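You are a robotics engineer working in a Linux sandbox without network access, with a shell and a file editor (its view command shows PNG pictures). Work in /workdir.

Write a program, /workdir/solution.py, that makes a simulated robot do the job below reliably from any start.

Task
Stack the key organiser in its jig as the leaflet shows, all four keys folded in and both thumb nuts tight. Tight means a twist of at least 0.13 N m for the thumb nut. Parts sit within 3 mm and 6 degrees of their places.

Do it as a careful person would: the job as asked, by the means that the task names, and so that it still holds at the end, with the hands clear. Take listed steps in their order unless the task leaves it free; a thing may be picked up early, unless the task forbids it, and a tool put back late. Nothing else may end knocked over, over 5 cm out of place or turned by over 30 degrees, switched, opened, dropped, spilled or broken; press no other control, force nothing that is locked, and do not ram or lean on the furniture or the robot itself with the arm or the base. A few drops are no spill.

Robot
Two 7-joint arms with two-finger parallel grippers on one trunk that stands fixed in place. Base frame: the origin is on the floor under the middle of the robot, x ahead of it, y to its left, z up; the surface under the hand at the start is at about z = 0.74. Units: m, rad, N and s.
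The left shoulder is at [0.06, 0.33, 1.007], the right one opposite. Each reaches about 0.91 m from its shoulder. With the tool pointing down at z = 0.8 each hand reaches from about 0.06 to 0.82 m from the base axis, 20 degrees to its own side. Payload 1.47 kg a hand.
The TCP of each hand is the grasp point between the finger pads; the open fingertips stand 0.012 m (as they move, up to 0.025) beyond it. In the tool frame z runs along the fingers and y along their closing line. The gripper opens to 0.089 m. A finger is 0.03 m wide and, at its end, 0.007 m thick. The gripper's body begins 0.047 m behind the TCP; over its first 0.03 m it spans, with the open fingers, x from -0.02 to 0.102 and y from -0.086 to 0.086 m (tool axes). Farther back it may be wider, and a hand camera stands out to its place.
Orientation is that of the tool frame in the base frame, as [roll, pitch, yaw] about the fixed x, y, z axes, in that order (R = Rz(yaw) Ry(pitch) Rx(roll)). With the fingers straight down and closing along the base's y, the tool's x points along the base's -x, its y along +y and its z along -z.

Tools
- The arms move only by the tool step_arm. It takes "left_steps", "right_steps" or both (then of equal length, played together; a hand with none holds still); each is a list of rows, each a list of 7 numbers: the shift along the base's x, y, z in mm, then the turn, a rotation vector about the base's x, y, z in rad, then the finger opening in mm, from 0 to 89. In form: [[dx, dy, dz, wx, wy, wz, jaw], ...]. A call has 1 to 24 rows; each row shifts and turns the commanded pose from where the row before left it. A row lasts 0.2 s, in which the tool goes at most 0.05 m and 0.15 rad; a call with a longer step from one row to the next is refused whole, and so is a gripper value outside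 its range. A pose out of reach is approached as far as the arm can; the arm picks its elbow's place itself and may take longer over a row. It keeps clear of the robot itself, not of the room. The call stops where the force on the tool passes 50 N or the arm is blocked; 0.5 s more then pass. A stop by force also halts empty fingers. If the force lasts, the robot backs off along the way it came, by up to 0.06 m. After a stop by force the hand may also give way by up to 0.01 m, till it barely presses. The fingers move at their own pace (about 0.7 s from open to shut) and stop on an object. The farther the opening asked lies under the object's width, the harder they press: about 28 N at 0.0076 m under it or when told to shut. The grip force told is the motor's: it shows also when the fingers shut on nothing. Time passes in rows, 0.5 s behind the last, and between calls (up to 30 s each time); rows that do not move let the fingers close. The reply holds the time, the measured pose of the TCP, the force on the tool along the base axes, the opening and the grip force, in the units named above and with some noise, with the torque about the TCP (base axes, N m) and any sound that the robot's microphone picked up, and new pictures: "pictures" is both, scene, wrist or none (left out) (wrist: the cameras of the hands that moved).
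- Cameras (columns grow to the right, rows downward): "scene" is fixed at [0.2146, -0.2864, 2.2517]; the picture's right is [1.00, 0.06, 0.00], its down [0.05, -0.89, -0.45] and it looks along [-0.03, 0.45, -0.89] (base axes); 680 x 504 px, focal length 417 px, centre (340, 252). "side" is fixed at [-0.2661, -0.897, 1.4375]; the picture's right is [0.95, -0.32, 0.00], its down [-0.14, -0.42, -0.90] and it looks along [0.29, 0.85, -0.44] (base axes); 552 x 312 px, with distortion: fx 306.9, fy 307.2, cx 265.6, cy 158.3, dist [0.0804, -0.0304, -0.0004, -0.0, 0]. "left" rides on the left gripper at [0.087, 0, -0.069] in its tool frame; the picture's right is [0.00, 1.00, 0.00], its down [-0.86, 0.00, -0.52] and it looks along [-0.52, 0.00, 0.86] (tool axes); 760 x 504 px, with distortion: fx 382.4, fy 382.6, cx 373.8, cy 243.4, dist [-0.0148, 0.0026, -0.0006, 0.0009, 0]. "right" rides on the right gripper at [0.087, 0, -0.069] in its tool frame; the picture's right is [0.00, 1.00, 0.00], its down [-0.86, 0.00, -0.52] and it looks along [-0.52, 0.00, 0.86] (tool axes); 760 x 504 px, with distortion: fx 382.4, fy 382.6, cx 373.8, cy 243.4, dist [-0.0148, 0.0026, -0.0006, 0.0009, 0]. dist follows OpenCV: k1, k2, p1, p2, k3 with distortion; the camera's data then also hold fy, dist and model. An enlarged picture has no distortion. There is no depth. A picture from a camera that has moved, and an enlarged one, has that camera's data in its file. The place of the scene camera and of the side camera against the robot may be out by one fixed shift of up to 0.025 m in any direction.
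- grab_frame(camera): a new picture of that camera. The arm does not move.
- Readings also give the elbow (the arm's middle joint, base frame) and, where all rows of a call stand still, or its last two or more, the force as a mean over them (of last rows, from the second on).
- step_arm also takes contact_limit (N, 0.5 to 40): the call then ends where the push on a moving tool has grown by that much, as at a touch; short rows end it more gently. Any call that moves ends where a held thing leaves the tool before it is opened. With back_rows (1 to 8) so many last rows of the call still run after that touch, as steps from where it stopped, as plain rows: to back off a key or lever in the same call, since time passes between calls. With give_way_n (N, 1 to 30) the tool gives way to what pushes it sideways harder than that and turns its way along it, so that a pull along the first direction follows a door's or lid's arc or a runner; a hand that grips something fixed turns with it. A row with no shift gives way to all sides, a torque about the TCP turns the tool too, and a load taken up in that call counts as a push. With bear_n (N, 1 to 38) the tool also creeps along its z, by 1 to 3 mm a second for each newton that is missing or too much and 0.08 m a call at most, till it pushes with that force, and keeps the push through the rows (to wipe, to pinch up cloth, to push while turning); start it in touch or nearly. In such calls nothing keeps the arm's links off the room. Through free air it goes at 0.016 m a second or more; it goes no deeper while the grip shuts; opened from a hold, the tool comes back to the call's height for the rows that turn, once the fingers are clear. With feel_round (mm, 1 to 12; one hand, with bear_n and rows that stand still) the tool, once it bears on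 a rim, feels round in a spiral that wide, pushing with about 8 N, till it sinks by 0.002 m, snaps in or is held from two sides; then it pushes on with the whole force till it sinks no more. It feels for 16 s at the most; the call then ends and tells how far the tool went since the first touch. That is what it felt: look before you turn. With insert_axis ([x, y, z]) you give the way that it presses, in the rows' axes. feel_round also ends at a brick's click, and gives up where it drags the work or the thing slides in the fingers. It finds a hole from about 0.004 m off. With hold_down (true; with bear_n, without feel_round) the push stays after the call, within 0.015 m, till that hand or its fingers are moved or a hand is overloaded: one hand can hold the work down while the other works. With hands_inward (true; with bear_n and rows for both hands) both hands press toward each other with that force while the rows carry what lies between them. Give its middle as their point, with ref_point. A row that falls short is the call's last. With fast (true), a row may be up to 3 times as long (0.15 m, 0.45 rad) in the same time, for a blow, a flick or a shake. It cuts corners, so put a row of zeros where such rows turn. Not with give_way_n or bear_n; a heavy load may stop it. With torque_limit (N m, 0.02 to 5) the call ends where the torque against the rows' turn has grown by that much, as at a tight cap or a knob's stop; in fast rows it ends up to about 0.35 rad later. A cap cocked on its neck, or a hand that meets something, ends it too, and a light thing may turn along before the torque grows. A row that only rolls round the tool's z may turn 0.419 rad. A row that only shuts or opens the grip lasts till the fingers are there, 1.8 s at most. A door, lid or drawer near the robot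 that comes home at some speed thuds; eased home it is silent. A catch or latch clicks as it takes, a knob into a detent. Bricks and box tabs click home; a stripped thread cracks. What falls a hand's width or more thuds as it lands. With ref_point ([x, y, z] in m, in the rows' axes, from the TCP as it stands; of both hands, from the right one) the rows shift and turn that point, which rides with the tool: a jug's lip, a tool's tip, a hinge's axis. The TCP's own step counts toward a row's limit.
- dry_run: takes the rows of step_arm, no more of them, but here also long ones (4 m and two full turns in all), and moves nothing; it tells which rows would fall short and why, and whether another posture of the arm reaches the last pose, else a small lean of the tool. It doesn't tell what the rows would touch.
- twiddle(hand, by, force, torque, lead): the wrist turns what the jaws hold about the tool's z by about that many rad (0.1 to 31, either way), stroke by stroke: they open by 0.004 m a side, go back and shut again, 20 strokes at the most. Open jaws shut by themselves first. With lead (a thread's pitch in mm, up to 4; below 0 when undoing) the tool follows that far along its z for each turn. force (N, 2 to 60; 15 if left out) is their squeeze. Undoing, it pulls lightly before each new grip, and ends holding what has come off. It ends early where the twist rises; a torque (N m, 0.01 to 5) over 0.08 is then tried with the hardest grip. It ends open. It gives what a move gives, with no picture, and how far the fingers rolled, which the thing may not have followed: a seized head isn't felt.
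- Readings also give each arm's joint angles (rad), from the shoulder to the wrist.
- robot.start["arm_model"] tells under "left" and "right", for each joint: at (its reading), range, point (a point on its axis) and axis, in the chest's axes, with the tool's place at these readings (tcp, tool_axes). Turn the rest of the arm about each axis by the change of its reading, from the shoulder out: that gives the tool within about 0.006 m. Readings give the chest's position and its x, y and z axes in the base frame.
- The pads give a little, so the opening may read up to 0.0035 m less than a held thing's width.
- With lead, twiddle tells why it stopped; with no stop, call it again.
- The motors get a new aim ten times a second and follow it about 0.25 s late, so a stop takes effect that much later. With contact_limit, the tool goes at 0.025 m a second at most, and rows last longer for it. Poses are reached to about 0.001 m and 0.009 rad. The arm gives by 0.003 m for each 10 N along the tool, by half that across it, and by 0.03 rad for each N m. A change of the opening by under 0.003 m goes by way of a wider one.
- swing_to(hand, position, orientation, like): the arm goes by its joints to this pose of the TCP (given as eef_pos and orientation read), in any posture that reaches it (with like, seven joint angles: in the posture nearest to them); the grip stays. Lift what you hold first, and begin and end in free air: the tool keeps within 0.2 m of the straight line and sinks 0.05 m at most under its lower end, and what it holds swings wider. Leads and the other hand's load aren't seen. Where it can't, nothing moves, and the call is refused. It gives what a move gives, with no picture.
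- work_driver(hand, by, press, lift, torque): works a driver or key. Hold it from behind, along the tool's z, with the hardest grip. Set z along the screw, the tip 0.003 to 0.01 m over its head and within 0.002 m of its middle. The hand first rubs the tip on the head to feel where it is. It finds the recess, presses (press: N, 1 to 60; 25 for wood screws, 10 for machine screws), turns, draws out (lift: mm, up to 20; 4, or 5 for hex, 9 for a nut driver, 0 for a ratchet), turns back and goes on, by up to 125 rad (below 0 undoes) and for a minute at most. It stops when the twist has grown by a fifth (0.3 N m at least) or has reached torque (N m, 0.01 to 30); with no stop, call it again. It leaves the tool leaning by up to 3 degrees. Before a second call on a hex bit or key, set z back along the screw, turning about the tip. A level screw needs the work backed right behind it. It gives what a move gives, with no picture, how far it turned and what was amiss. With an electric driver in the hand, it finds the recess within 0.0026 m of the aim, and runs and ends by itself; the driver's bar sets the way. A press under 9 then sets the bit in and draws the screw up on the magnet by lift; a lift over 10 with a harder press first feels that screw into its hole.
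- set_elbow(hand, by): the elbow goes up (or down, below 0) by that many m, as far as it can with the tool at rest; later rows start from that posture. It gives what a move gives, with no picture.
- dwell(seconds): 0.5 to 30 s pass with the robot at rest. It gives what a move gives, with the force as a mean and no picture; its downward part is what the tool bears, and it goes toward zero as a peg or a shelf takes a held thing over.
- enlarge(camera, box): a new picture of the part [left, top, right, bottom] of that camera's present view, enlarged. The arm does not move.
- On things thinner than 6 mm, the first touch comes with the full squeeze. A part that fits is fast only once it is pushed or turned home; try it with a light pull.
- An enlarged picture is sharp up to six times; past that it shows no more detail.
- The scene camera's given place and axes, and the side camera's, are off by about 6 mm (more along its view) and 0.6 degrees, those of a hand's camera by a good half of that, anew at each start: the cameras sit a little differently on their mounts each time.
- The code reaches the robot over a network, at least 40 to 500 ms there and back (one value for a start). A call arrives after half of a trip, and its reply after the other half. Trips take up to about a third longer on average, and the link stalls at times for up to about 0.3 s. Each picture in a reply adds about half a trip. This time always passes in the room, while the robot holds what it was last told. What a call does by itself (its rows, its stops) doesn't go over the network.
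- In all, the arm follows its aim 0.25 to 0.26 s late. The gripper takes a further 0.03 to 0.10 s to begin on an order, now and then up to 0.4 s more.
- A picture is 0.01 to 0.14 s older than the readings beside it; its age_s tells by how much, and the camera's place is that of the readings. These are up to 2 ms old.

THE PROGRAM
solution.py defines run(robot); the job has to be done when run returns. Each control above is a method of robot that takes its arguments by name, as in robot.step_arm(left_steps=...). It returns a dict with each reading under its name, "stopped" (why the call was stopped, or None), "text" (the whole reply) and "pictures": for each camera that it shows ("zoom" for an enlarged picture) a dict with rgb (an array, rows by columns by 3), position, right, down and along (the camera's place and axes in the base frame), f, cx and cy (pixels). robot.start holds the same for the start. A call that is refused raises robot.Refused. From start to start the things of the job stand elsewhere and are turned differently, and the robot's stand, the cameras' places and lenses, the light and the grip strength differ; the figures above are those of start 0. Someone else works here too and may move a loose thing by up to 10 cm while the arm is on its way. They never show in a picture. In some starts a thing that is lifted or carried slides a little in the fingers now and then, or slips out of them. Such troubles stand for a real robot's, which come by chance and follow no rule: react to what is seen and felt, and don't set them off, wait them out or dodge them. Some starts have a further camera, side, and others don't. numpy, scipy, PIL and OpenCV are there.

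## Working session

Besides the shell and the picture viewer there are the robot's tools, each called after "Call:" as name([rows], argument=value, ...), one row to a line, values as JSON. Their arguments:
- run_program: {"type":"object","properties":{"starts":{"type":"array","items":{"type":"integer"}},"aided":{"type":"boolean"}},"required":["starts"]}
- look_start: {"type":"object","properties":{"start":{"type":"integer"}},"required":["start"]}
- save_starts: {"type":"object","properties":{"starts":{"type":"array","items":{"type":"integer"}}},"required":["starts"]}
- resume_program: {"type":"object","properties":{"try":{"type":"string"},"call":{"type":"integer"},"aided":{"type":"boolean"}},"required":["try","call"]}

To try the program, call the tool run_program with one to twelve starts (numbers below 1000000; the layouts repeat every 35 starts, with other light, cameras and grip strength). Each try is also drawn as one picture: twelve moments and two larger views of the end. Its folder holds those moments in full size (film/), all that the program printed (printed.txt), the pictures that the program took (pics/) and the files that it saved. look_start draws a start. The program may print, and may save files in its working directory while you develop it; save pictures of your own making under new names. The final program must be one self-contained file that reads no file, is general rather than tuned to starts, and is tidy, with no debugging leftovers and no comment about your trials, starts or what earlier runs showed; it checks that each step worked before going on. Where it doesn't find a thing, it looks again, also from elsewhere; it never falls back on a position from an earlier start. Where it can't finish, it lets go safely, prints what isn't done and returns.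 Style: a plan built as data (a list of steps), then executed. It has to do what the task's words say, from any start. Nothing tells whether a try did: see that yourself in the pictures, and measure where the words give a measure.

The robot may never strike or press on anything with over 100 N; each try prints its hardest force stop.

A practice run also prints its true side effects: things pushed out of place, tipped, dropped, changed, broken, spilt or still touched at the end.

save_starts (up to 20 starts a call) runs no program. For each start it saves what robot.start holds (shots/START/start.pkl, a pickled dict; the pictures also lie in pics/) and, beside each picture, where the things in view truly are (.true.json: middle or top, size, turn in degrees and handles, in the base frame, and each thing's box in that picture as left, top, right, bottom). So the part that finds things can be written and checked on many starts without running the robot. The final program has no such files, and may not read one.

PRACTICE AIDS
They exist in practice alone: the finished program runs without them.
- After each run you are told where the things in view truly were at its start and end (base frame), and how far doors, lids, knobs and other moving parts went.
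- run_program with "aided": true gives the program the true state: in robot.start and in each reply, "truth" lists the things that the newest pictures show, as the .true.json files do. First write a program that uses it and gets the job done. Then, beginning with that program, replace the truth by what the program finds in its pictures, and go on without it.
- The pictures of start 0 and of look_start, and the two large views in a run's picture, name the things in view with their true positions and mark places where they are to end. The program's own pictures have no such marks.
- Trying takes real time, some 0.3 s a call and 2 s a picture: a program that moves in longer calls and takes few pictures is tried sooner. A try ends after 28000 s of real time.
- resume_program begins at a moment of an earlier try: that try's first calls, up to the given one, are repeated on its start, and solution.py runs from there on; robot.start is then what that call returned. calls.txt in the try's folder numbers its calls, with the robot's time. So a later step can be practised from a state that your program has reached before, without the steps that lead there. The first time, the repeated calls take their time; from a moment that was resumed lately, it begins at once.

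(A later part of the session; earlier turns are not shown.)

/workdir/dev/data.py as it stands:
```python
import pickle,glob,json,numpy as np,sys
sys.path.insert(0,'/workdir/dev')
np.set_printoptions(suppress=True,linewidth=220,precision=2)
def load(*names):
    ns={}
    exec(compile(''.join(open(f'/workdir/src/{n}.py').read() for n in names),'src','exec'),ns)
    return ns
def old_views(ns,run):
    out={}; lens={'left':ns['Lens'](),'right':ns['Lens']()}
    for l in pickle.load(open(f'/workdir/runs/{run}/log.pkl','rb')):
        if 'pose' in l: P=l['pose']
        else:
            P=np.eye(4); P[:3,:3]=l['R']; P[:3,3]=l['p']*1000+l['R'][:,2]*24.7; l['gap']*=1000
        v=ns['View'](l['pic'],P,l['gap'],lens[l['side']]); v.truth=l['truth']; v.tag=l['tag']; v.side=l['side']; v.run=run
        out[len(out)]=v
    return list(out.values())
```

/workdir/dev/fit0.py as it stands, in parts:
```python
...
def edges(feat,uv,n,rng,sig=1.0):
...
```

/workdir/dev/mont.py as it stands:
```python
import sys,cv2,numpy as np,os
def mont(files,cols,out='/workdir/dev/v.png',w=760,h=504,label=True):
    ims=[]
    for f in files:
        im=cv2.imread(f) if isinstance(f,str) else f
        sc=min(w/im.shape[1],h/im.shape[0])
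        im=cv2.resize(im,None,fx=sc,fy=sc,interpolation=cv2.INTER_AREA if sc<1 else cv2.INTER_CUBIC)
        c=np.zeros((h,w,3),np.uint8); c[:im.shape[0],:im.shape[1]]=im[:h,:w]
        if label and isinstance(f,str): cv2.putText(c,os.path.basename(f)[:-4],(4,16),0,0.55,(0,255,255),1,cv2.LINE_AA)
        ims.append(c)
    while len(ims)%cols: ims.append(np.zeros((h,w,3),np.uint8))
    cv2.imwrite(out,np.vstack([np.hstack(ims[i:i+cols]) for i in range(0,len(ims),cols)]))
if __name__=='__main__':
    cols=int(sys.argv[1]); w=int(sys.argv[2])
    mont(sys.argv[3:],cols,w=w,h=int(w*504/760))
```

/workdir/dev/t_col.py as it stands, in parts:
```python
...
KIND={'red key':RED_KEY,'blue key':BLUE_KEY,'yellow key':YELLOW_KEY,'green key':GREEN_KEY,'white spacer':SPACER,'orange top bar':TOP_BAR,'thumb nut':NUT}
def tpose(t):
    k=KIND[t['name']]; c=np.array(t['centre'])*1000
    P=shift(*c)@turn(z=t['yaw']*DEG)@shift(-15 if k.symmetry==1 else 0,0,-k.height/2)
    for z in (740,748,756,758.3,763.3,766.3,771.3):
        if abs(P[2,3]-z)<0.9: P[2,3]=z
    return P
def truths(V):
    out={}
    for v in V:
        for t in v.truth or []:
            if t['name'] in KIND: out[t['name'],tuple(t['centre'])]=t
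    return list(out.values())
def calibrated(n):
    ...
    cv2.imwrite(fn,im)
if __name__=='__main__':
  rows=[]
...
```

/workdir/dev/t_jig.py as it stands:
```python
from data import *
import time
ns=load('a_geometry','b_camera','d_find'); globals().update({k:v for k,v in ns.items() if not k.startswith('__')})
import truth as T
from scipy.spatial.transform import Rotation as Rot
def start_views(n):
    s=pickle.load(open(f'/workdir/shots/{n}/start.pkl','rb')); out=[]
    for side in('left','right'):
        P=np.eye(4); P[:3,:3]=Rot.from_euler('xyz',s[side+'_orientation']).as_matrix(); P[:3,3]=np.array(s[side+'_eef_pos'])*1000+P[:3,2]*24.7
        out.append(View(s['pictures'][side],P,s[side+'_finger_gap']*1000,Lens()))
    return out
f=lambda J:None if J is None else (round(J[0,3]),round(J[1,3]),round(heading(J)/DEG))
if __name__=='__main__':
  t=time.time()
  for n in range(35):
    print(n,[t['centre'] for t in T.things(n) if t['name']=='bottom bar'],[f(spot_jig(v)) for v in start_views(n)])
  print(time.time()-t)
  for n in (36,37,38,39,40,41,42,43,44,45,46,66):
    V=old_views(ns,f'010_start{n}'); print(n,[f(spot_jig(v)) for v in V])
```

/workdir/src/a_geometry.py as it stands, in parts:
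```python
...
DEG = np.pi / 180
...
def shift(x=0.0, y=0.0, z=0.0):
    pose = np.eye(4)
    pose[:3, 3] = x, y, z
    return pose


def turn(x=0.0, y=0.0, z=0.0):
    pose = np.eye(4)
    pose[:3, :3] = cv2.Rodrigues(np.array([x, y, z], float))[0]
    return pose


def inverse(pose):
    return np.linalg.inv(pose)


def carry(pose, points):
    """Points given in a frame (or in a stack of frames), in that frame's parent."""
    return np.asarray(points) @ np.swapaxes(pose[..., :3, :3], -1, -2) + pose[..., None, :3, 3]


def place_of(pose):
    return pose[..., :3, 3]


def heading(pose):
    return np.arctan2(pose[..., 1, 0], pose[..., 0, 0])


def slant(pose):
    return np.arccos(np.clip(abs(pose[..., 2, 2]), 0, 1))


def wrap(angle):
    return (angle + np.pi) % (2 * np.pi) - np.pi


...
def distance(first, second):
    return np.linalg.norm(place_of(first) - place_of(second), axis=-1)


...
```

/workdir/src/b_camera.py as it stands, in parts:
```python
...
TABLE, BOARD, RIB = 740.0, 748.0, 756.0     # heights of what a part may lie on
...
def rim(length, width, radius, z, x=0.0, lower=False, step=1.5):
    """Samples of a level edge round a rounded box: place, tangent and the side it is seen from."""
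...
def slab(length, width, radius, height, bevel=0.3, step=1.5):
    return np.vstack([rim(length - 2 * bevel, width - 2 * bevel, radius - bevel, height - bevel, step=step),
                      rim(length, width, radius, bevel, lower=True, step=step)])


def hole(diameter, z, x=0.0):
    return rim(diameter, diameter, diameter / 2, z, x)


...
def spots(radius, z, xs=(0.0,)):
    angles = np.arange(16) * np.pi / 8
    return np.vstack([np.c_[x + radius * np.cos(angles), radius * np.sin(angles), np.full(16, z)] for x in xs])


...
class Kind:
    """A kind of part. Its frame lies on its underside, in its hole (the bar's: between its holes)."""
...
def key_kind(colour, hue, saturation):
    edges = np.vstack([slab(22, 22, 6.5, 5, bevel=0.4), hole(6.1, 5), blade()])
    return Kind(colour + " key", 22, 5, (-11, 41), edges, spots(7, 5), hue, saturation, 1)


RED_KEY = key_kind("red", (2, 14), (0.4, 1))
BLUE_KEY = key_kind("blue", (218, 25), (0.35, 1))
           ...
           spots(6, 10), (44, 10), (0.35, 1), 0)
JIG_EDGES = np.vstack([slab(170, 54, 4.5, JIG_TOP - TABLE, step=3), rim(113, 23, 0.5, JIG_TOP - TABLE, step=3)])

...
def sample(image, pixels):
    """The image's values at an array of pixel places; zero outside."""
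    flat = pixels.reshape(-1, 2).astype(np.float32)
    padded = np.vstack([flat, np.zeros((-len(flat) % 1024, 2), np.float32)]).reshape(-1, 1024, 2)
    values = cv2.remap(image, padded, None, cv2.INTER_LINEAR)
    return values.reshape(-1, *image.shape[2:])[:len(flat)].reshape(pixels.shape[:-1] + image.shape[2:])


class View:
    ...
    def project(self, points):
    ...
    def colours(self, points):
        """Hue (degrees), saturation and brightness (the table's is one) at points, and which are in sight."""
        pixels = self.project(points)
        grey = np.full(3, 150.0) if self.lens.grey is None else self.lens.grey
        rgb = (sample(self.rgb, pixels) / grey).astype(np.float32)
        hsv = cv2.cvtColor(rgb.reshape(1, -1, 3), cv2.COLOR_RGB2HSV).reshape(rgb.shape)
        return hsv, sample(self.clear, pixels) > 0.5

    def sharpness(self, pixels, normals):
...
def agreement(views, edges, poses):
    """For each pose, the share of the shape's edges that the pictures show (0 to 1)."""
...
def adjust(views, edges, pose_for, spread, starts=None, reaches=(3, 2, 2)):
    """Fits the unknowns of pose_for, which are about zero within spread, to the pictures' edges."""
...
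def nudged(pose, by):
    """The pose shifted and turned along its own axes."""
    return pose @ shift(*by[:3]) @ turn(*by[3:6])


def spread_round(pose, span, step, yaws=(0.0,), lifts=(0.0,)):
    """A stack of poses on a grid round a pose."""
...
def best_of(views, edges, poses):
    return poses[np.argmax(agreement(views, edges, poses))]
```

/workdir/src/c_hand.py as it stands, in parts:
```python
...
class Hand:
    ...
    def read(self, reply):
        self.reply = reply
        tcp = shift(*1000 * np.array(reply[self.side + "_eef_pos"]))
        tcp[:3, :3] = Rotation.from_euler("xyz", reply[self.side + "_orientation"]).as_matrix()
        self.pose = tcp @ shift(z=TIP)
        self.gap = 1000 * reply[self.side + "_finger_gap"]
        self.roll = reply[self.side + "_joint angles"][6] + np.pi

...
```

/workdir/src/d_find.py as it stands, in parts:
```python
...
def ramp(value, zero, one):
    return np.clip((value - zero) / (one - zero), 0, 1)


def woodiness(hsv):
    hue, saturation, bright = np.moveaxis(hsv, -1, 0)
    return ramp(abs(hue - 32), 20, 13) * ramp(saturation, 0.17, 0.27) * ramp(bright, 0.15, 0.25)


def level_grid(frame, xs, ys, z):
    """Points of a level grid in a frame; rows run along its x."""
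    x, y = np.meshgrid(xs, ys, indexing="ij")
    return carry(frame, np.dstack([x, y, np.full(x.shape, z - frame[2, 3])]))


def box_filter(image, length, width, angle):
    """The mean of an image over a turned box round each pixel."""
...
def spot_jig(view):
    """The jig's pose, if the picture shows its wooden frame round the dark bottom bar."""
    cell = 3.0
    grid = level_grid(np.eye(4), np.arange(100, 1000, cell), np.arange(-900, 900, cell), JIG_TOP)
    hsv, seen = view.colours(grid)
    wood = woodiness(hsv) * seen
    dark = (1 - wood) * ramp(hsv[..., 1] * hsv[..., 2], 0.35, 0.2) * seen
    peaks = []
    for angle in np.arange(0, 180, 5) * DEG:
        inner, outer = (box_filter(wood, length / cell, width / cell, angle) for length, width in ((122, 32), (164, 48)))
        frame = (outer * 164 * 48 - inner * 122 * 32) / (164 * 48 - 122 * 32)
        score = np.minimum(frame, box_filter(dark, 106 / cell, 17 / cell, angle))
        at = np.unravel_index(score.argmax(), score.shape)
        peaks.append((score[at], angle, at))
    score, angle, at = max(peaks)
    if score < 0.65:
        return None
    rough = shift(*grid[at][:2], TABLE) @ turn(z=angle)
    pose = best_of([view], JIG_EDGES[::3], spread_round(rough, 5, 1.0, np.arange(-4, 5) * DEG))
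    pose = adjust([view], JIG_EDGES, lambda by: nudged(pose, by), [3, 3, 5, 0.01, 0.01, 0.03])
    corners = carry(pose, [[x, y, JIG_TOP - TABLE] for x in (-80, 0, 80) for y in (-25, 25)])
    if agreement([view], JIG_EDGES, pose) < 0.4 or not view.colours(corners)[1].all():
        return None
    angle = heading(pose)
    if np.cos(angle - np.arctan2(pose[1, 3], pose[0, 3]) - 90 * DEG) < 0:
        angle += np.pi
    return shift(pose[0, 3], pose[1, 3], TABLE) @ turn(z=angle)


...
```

View /workdir/dev/v.png

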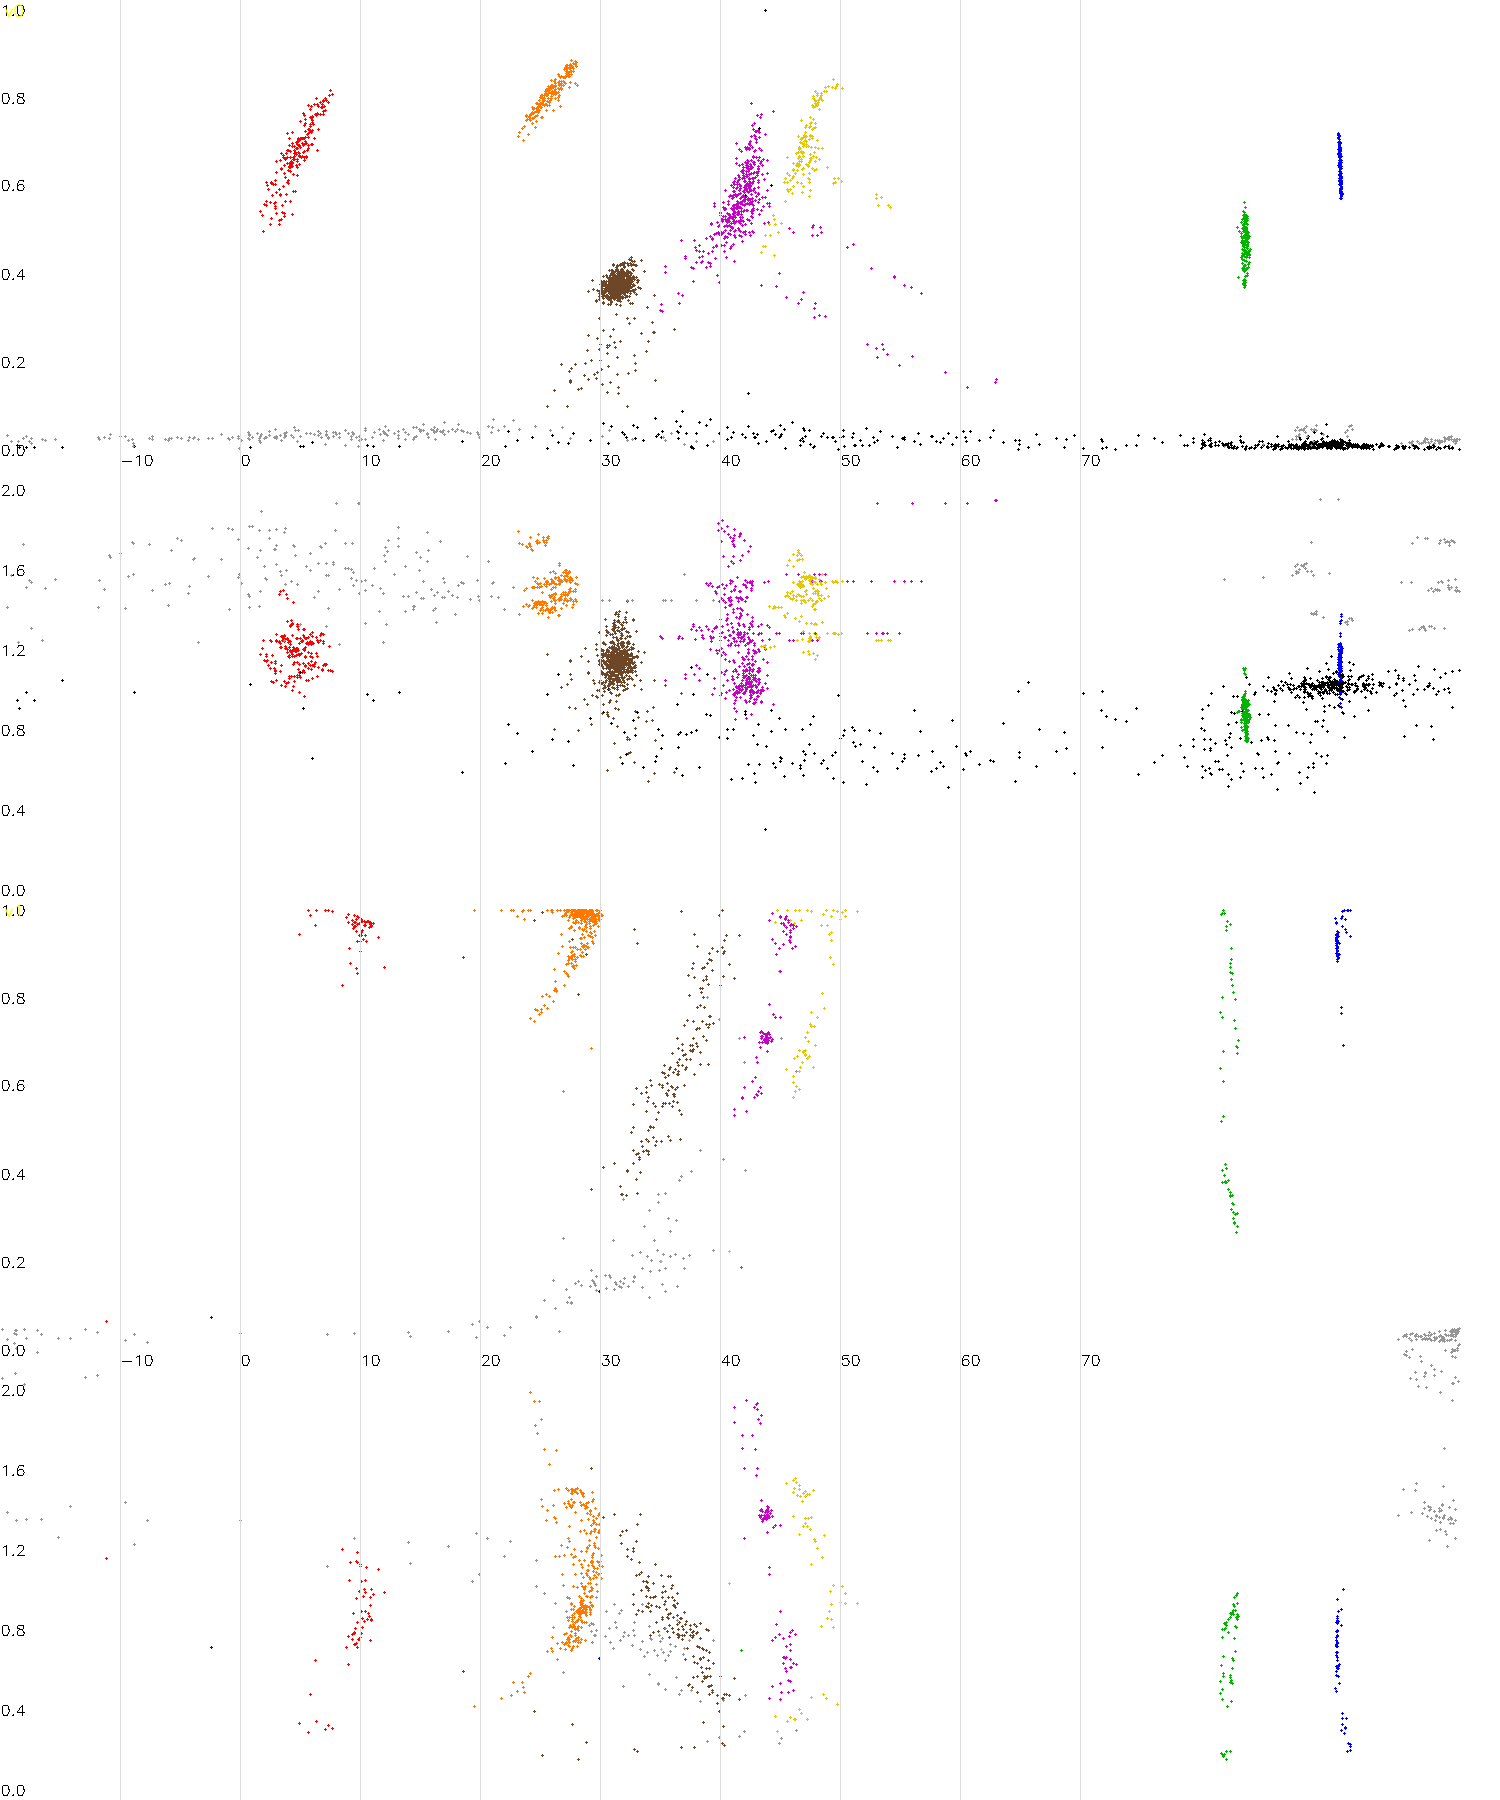

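```bash
cd /workdir
python3 - <<'E'
s=open('src/b_camera.py').read()
s=s.replace('''        return hsv, sample(self.clear, pixels) > 0.5
''','''        hsv[..., 0] -= 14 * (hsv[..., 1] - 0.6)             # warm colours turn yellower as they deepen in shade
        return hsv, sample(self.clear, pixels) > 0.5
''')
a=s.index('RED_KEY = key_kind'); b=s.index('JIG_EDGES = ')
s=s[:a]+'''def lying_nut_edges():
    parts = []
    for side in (1, -1):
        face = np.vstack([rim(17.4, 17.4, 8.7, 4.7), rim(17.4, 17.4, 8.7, 4.7, lower=True), hole(6, 5)])
        face = face @ turn(y=side * 90 * DEG)[:3, :3].T
        face[:, 0, 2] += 8.7
        parts.append(face)
    flanks = rim(10, 17.6, 0.1, 8.7)
    return np.vstack(parts + [flanks[abs(flanks[:, 1, 0]) > 0.99]])


RED_KEY = key_kind("red", (4, 10), (0.3, 1))
BLUE_KEY = key_kind("blue", (220, 25), (0.3, 1))
YELLOW_KEY = key_kind("yellow", (52, 9), (0.35, 1))
GREEN_KEY = key_kind("green", (125, 35), (0.2, 1))
SPACER = Kind("spacer", 20, 3, (-10, 10), np.vstack([slab(20, 20, 10, 3, 0.15), hole(6.1, 3)]),
              spots(6.5, 3), (0, 360), (0, 0.22), 0)
TOP_BAR = Kind("top bar", 22, 4, (-56, 56),
               np.vstack([slab(112, 22, 6.5, 4, 0.25, step=3), hole(6.1, 4, -45), hole(6.1, 4, 45)]),
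               spots(7, 4, (-45, -22, 0, 22, 45)), (20, 8), (0.35, 1), 2)
NUT = Kind("thumb nut", 18, 10, (-9, 9), np.vstack([slab(18, 18, 9, 10, 0.3), hole(6, 10)]),
           spots(6, 10), (52, 13.5), (0.25, 1), 0)
LYING_NUT = Kind("thumb nut", 18, 17.4, (-5, 5), lying_nut_edges(), spots(3.5, 16.5), NUT.hue, NUT.saturation, 2)
'''+s[b:]
open('src/b_camera.py','w').write(s)
s=open('src/d_find.py').read()
s=s.replace('''    return ramp(abs(hue - 32), 20, 13) * ramp(saturation, 0.17, 0.27) * ramp(bright, 0.15, 0.25)
''','''    return ramp(abs(hue - 34), tolerance + 3, tolerance) * ramp(saturation, 0.15, 0.25) * ramp(bright, 0.15, 0.25)


def likeness(kind, hsv):
    """How well colours suit a kind of part (0 to 1)."""
    hue, saturation, bright = np.moveaxis(hsv, -1, 0)
    (middle, half), (low, high) = kind.hue, kind.saturation
    off = abs((hue - middle + 180) % 360 - 180)
    return (ramp(off, half + 1.5, half - 1.5) * ramp(saturation, low - 0.08, low) * ramp(saturation, high + 0.2, high)
            * ramp(bright, 0.08, 0.16))
''').replace("def woodiness(hsv):","def woodiness(hsv, tolerance):").replace("woodiness(hsv) * seen","woodiness(hsv, 12) * seen")
s+='''def evidence(view, kind, pose):
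    """How well one picture shows a part at a pose (0 to 1); None where the part would be out of sight."""
    hsv, seen = view.colours(carry(pose, kind.face))
    if seen.mean() < 0.4:
        return None
    return float(agreement([view], kind.edges, pose) * ramp(likeness(kind, hsv)[seen].mean(), 0.2, 0.7))


def colour_spots(view, kind, grid, cell):
    """Places on a grid where a picture shows a patch of a part's colour, with the ways it may point."""
    hsv, seen = view.colours(grid)
    like = likeness(kind, hsv) * seen
    if kind is SPACER:
        white = hsv[..., 2] * (1 - hsv[..., 1])
        around = ndimage.percentile_filter(white[::2, ::2], 45, size=int(20 / cell))
        like = like * ramp(white / (cv2.resize(around, white.shape[::-1]) + 0.05), 1.1, 1.3)
    long = kind.extent[0] < -20
    angles = np.arange(0, 180, 6) * DEG if long else [0.0]
    size = np.array([100, 16] if long else [0.75 * kind.width] * 2) / cell
    scores = np.array([box_filter(like, *size, angle) for angle in angles])
    score, found = scores.max(axis=0), []
    for _ in range(6):
        at = np.unravel_index(score.argmax(), score.shape)
        if score[at] < 0.4:
            break
        found.append((grid[at], angles[scores[:, at[0], at[1]].argmax()]))
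        score[np.linalg.norm(grid - grid[at], axis=-1) < (60 if long else 16)] = 0
    return found


def fit_lying(views, kind, pose, tilt=0.0):
    """Refines the pose of a part that lies about there; a part near a known height lies level on it."""
    free = adjust(views, kind.edges, lambda by: nudged(pose, by), [3, 3, 5, tilt, tilt, 0.2 if kind.symmetry else 0])
    level = min((TABLE, BOARD, RIB), key=lambda z: abs(z - free[2, 3]))
    if abs(level - free[2, 3]) > 3 or slant(free) > 7 * DEG:
        return free
    ray = place_of(free) - place_of(views[-1].camera)
    flat = shift(*place_of(free) + ray * (level - free[2, 3]) / ray[2]) @ turn(z=heading(free))
    return adjust(views, kind.edges, lambda by: nudged(flat, by), [3, 3, 0, 0, 0, 0.2 if kind.symmetry else 0])


def along_sight(view, kind, poses, heights):
    """The poses slid along a camera's lines of sight to other heights."""
    ray = place_of(poses) + [0, 0, kind.height] - place_of(view.camera)
    slid = np.repeat(poses[None], len(heights), axis=0)
    slid[..., :3, 3] += ray * ((np.asarray(heights)[:, None] - poses[:, 2, 3]) / ray[:, 2])[..., None]
    return slid.reshape(-1, 4, 4)


def sight(views, kind, grid, cell):
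    """Possible poses of parts of a kind, each with the evidence of every picture that should show it."""
    found = []
    for view in views:
        for place, angle in colour_spots(view, kind, grid, cell):
            guess = shift(*place[:2], place[2] - kind.height) @ turn(z=angle)
            if any(np.linalg.norm(view.project(place) - view.project(place_of(pose) + [0, 0, kind.height])) < 8
                   and max(shown) > 0.45 for pose, shown in found):
                continue
            yaws = {TOP_BAR: np.arange(-4, 5, 2), LYING_NUT: np.arange(0, 180, 12)}.get(
                kind, np.arange(0, 360, 8) if kind.symmetry else np.zeros(1)) * DEG
            rough = best_of([view], kind.edges[::2], spread_round(guess, 4 if kind.symmetry else 6, 1.0, yaws))
            poses = along_sight(view, kind, spread_round(rough, 1.5, 0.75), np.arange(TABLE, 773, 4))
            pose = fit_lying(views, kind, best_of(views, kind.edges, poses))
            shown = [value for value in (evidence(other, kind, pose) for other in views) if value is not None]
            if shown:
                found.append((pose, shown))
    return found


'''
open('src/d_find.py','w').write(s)
E
cd dev; cat > t_sur.py <<'E'
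from t_col import *
def report(V,J,TR):
    cell=1.5; grid=level_grid(J,np.arange(-460,400,cell),np.arange(-220,260,cell),755)
    for k in (RED_KEY,BLUE_KEY,YELLOW_KEY,GREEN_KEY,SPACER,TOP_BAR,NUT,LYING_NUT):
        tp=[tpose(t) for t in TR if KIND[t['name']].name==k.name]; out=[]; hit=set()
        for p,sh in sorted(sight(V,k,grid,cell),key=lambda c:-np.mean(c[1])):
            i=int(np.argmin([distance(p,q) for q in tp])); d=place_of(p)-place_of(tp[i]); true=np.linalg.norm(d)<9
            if true: hit.add(i)
            if true or np.mean(sh)>0.25: out.append(('T' if true else 'F')+str((d if true else place_of(inverse(J)@p)).round().astype(int))+(f'{wrap((heading(p)-heading(tp[i]))*k.symmetry)/DEG/k.symmetry:.0f}d' if k.symmetry and true else '')+' '+'/'.join(str(int(100*x)) for x in sh))
        print('  ',k.name[:6].ljust(6),'MISS' if len(hit)<len(tp) and k is not LYING_NUT else '',' | '.join(out))
if __name__=='__main__':
  for n in map(int,sys.argv[1:]):
    V,J=calibrated(n); t=time.time(); print(n); report(V[:4],J,truths(V)); print(round(time.time()-t))
E
python3 t_sur.py 36 37 41 42 2>&1 | cut -c1-250
```

```text
36
   red ke  T[-1 -1  0]-1d 63/60/64
   blue k  T[-2 -1  0]-176d 70/48/54 | F[ -38 -174   32] 26/66
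   yellow  T[-1 -1  0]-1d 70/61/71 | F[-469 -115    8] 45 | F[ 303 -224    0] 38
   green   T[-1 -1  0]-175d 65/47/51 | F[ 174 -141   32] 23/28 | F[ 175 -142   32] 26/24
   spacer  T[0 0 0] 86/80/83 | T[0 0 0] 73/83 | F[-466   69    0] 51/42 | F[-440   99   33] 34/39 | F[-371   95    8] 33/29 | F[-367  100   16] 33/27 | F[359 192  27] 14/40
   top ba MISS 
   thumb   T[ 0 -1  0] 73/76/77/78 | T[ 0 -1  0] 73/76/77/78 | T[-1 -1  0] 65/72/68/70 | F[236  82   8] 50/45/44 | F[236  82   8] 50/45/44 | F[ 244 -173   20] 38 | F[-398  122    8] 37/37 | F[ 256 -169   33] 35 | F[-450 -102    0] 30
   thumb   F[237  89   0] 39/42/45 | F[ 262 -172   21] 39 | F[225  93  12] 36/38/33 | F[-395  120    8] 33/38 | T[-4 -3  0]-28d 23/45/30/43 | F[ 229 -157   25] 35 | F[230  90   0] 27/35/33 | F[-376   37    0] 25/37 | T[-7 -3  0]-77d 17/43/24/34 | F[-
16
37
   red ke MISS F[222  12   0] 70 | F[-452 -143    0] 52 | F[-445 -125   16] 50
   blue k MISS 
   yellow  T[ 3  0 -3]-2d 72/75 | F[-470 -118    0] 54 | F[-452 -107    0] 30 | F[-399  115    4] 0/51
   green  MISS F[215 -32   4] 72 | F[ 131 -200   12] 39/35
   spacer  T[1 0 0] 84/86/82/86 | T[0 1 0] 79/85/86 | F[-431   82   16] 55/34 | F[-370  120    8] 37/38 | F[-450  122    8] 43/28 | F[155 223  33] 48/18 | F[-221  190    0] 32/34/26 | F[-200  190    0] 28/33/29 | F[-209  189   -4] 29/32/30 | F[-444  
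   top ba  T[ 3  2 -8]86d 0/0/0/0 | T[-4 -1  0]-80d 0/0/0/0
   thumb   T[1 0 0] 82/76/84/76 | T[ 1 -1  0] 82/76/84/76 | T[ 1 -1  0] 82/76/84/76 | T[0 2 0] 76/81 | F[227  61   0] 55/47 | F[221  70  16] 46/48 | F[221  70  16] 46/47 | F[221  70  16] 46/47 | F[-436  -76   32] 46 | F[215  82  30] 49/43 | F[ 145 -1
   thumb   F[196  69   0] 50 | T[-1  4 -4]-65d 47/47 | F[184  25   0] 46 | F[224  74   3] 43/46 | F[-450 -107    0] 43 | T[-6  4  0]-77d 44/38 | F[216  71   0] 38/39 | F[216  71   0] 38/39 | T[-4 -3  0]-37d 44/36/38/31 | F[230  64   3] 40/34 | F[ 152
15
41
   red ke MISS F[215  63   0] 71
   blue k MISS F[-141 -210    8] 65/0 | F[-133 -168   32] 7/52
   yellow  T[1 0 0]-1d 71/75 | F[-472 -122    0] 49 | F[-454 -107    0] 29
   green  MISS F[197  18   0] 74
   spacer  T[0 1 0] 83/84/85 | T[0 0 0] 84/84/81/86 | F[-427   87   33] 56/34 | F[-372  118    4] 52/39 | F[-360  106   31] 32 | F[170 221   0] 39/17 | F[-444   95   16] 2/51 | F[162 221  -3] 19/33
   top ba MISS 
   thumb   T[0 1 0] 76/74/82/81 | T[ 0 -1 -3] 51/44/45/55 | F[226 117  16] 46/47 | F[226 116  16] 43/46 | F[ 122 -177   20] 36/39 | F[ 147 -178   28] 32/36 | F[-457  -92    3] 30
   thumb   T[ 1  0 -3]-88d 51/52/58/57 | F[218 122   5] 40/46 | F[ 112 -164   20] 32/37 | F[ 140 -171   26] 32/34 | T[-2  3  0]-35d 47/13/44/27 | T[-4 -5  0]4d 14/42/8/46 | F[235 116   0] 33/20 | F[-181  230   32] 23/33/18
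15
42
   red ke  T[0 0 0]-1d 67/61/71 | F[-445 -125   16] 52
   blue k  T[0 0 0]-0d 71/63/74 | F[-114 -185   32] 33/53
   yellow  T[0 0 0]-1d 71/66/74 | F[-470 -121    0] 49/47 | F[166 129  23] 35/55/35 | F[-452 -106    0] 54/29
   green   T[0 0 0]-1d 68/63/71
   spacer MISS T[0 0 0] 81/83 | F[-456   71    0] 41/39 | F[-373  117    0] 42/36 | F[  72 -158   32] 30/53/27 | F[-460   87    0] 17/46 | F[-372   93    4] 35/27 | F[-363  104   22] 35/24 | F[-304  -44    0] 33/20
   top ba MISS 
   thumb   T[0 0 0] 76/75/79/76 | T[-1  1  0] 44/67/55/72 | F[174 129  12] 52/37/44 | F[173 132   8] 46/36/40 | F[175 127   4] 39/39/42 | F[-463 -107    0] 43/35 | F[ 120 -144   32] 40/37 | F[-400   97    0] 41/35 | F[ 156 -153   32] 36/38 | F[ 163 -
   thumb   F[159 124   3] 42/38/46 | F[160 133  22] 44/35/44 | F[ 173 -149   34] 38/38 | F[ 173 -150   34] 37/37 | F[ 121 -143   25] 35/36 | F[-398   99    0] 36/34 | F[ 151 -148   29] 32/34 | F[ 152 -148   29] 32/34 | T[-2  1  0]-78d 24/32/35/36 | T
14
```

```bash
cd /workdir; ls; ls src dev runs; wc -l src/*
```

```text
dev
pics
runs
shots
solution.py
src
start0
dev:
ba.py
data.py
exp_head.py
exp_nut.py
exp_over.py
exp_stack.py
exp_tw.py
fit0.py
lib0.py
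mont.py
mount0.pkl
sheet_left0.png
sheet_left1.png
sheet_left2.png
sheet_right0.png
sheet_right1.png
sheet_right2.png
sheet_scene0.png
sheet_scene1.png
sheet_scene2.png
summ.py
t_cal.py
t_col.py
t_geo.py
t_jig.py
t_sur.py
truth.py
v.png
v0.png
v1.png
v2.png

runs:
003_start0
004_start0
005_start0
006_start0
007_start0
008_start0
009_start0
010_start36
010_start37
010_start38
010_start39
010_start40
010_start41
010_start42
010_start43
010_start44
010_start45
010_start46
010_start66
011_start0
012_start0
013_start0
014_start0
015_start0

src:
a_geometry.py
b_camera.py
c_hand.py
d_find.py
   64 src/a_geometry.py
  246 src/b_camera.py
  118 src/c_hand.py
  157 src/d_find.py
  585 total
```

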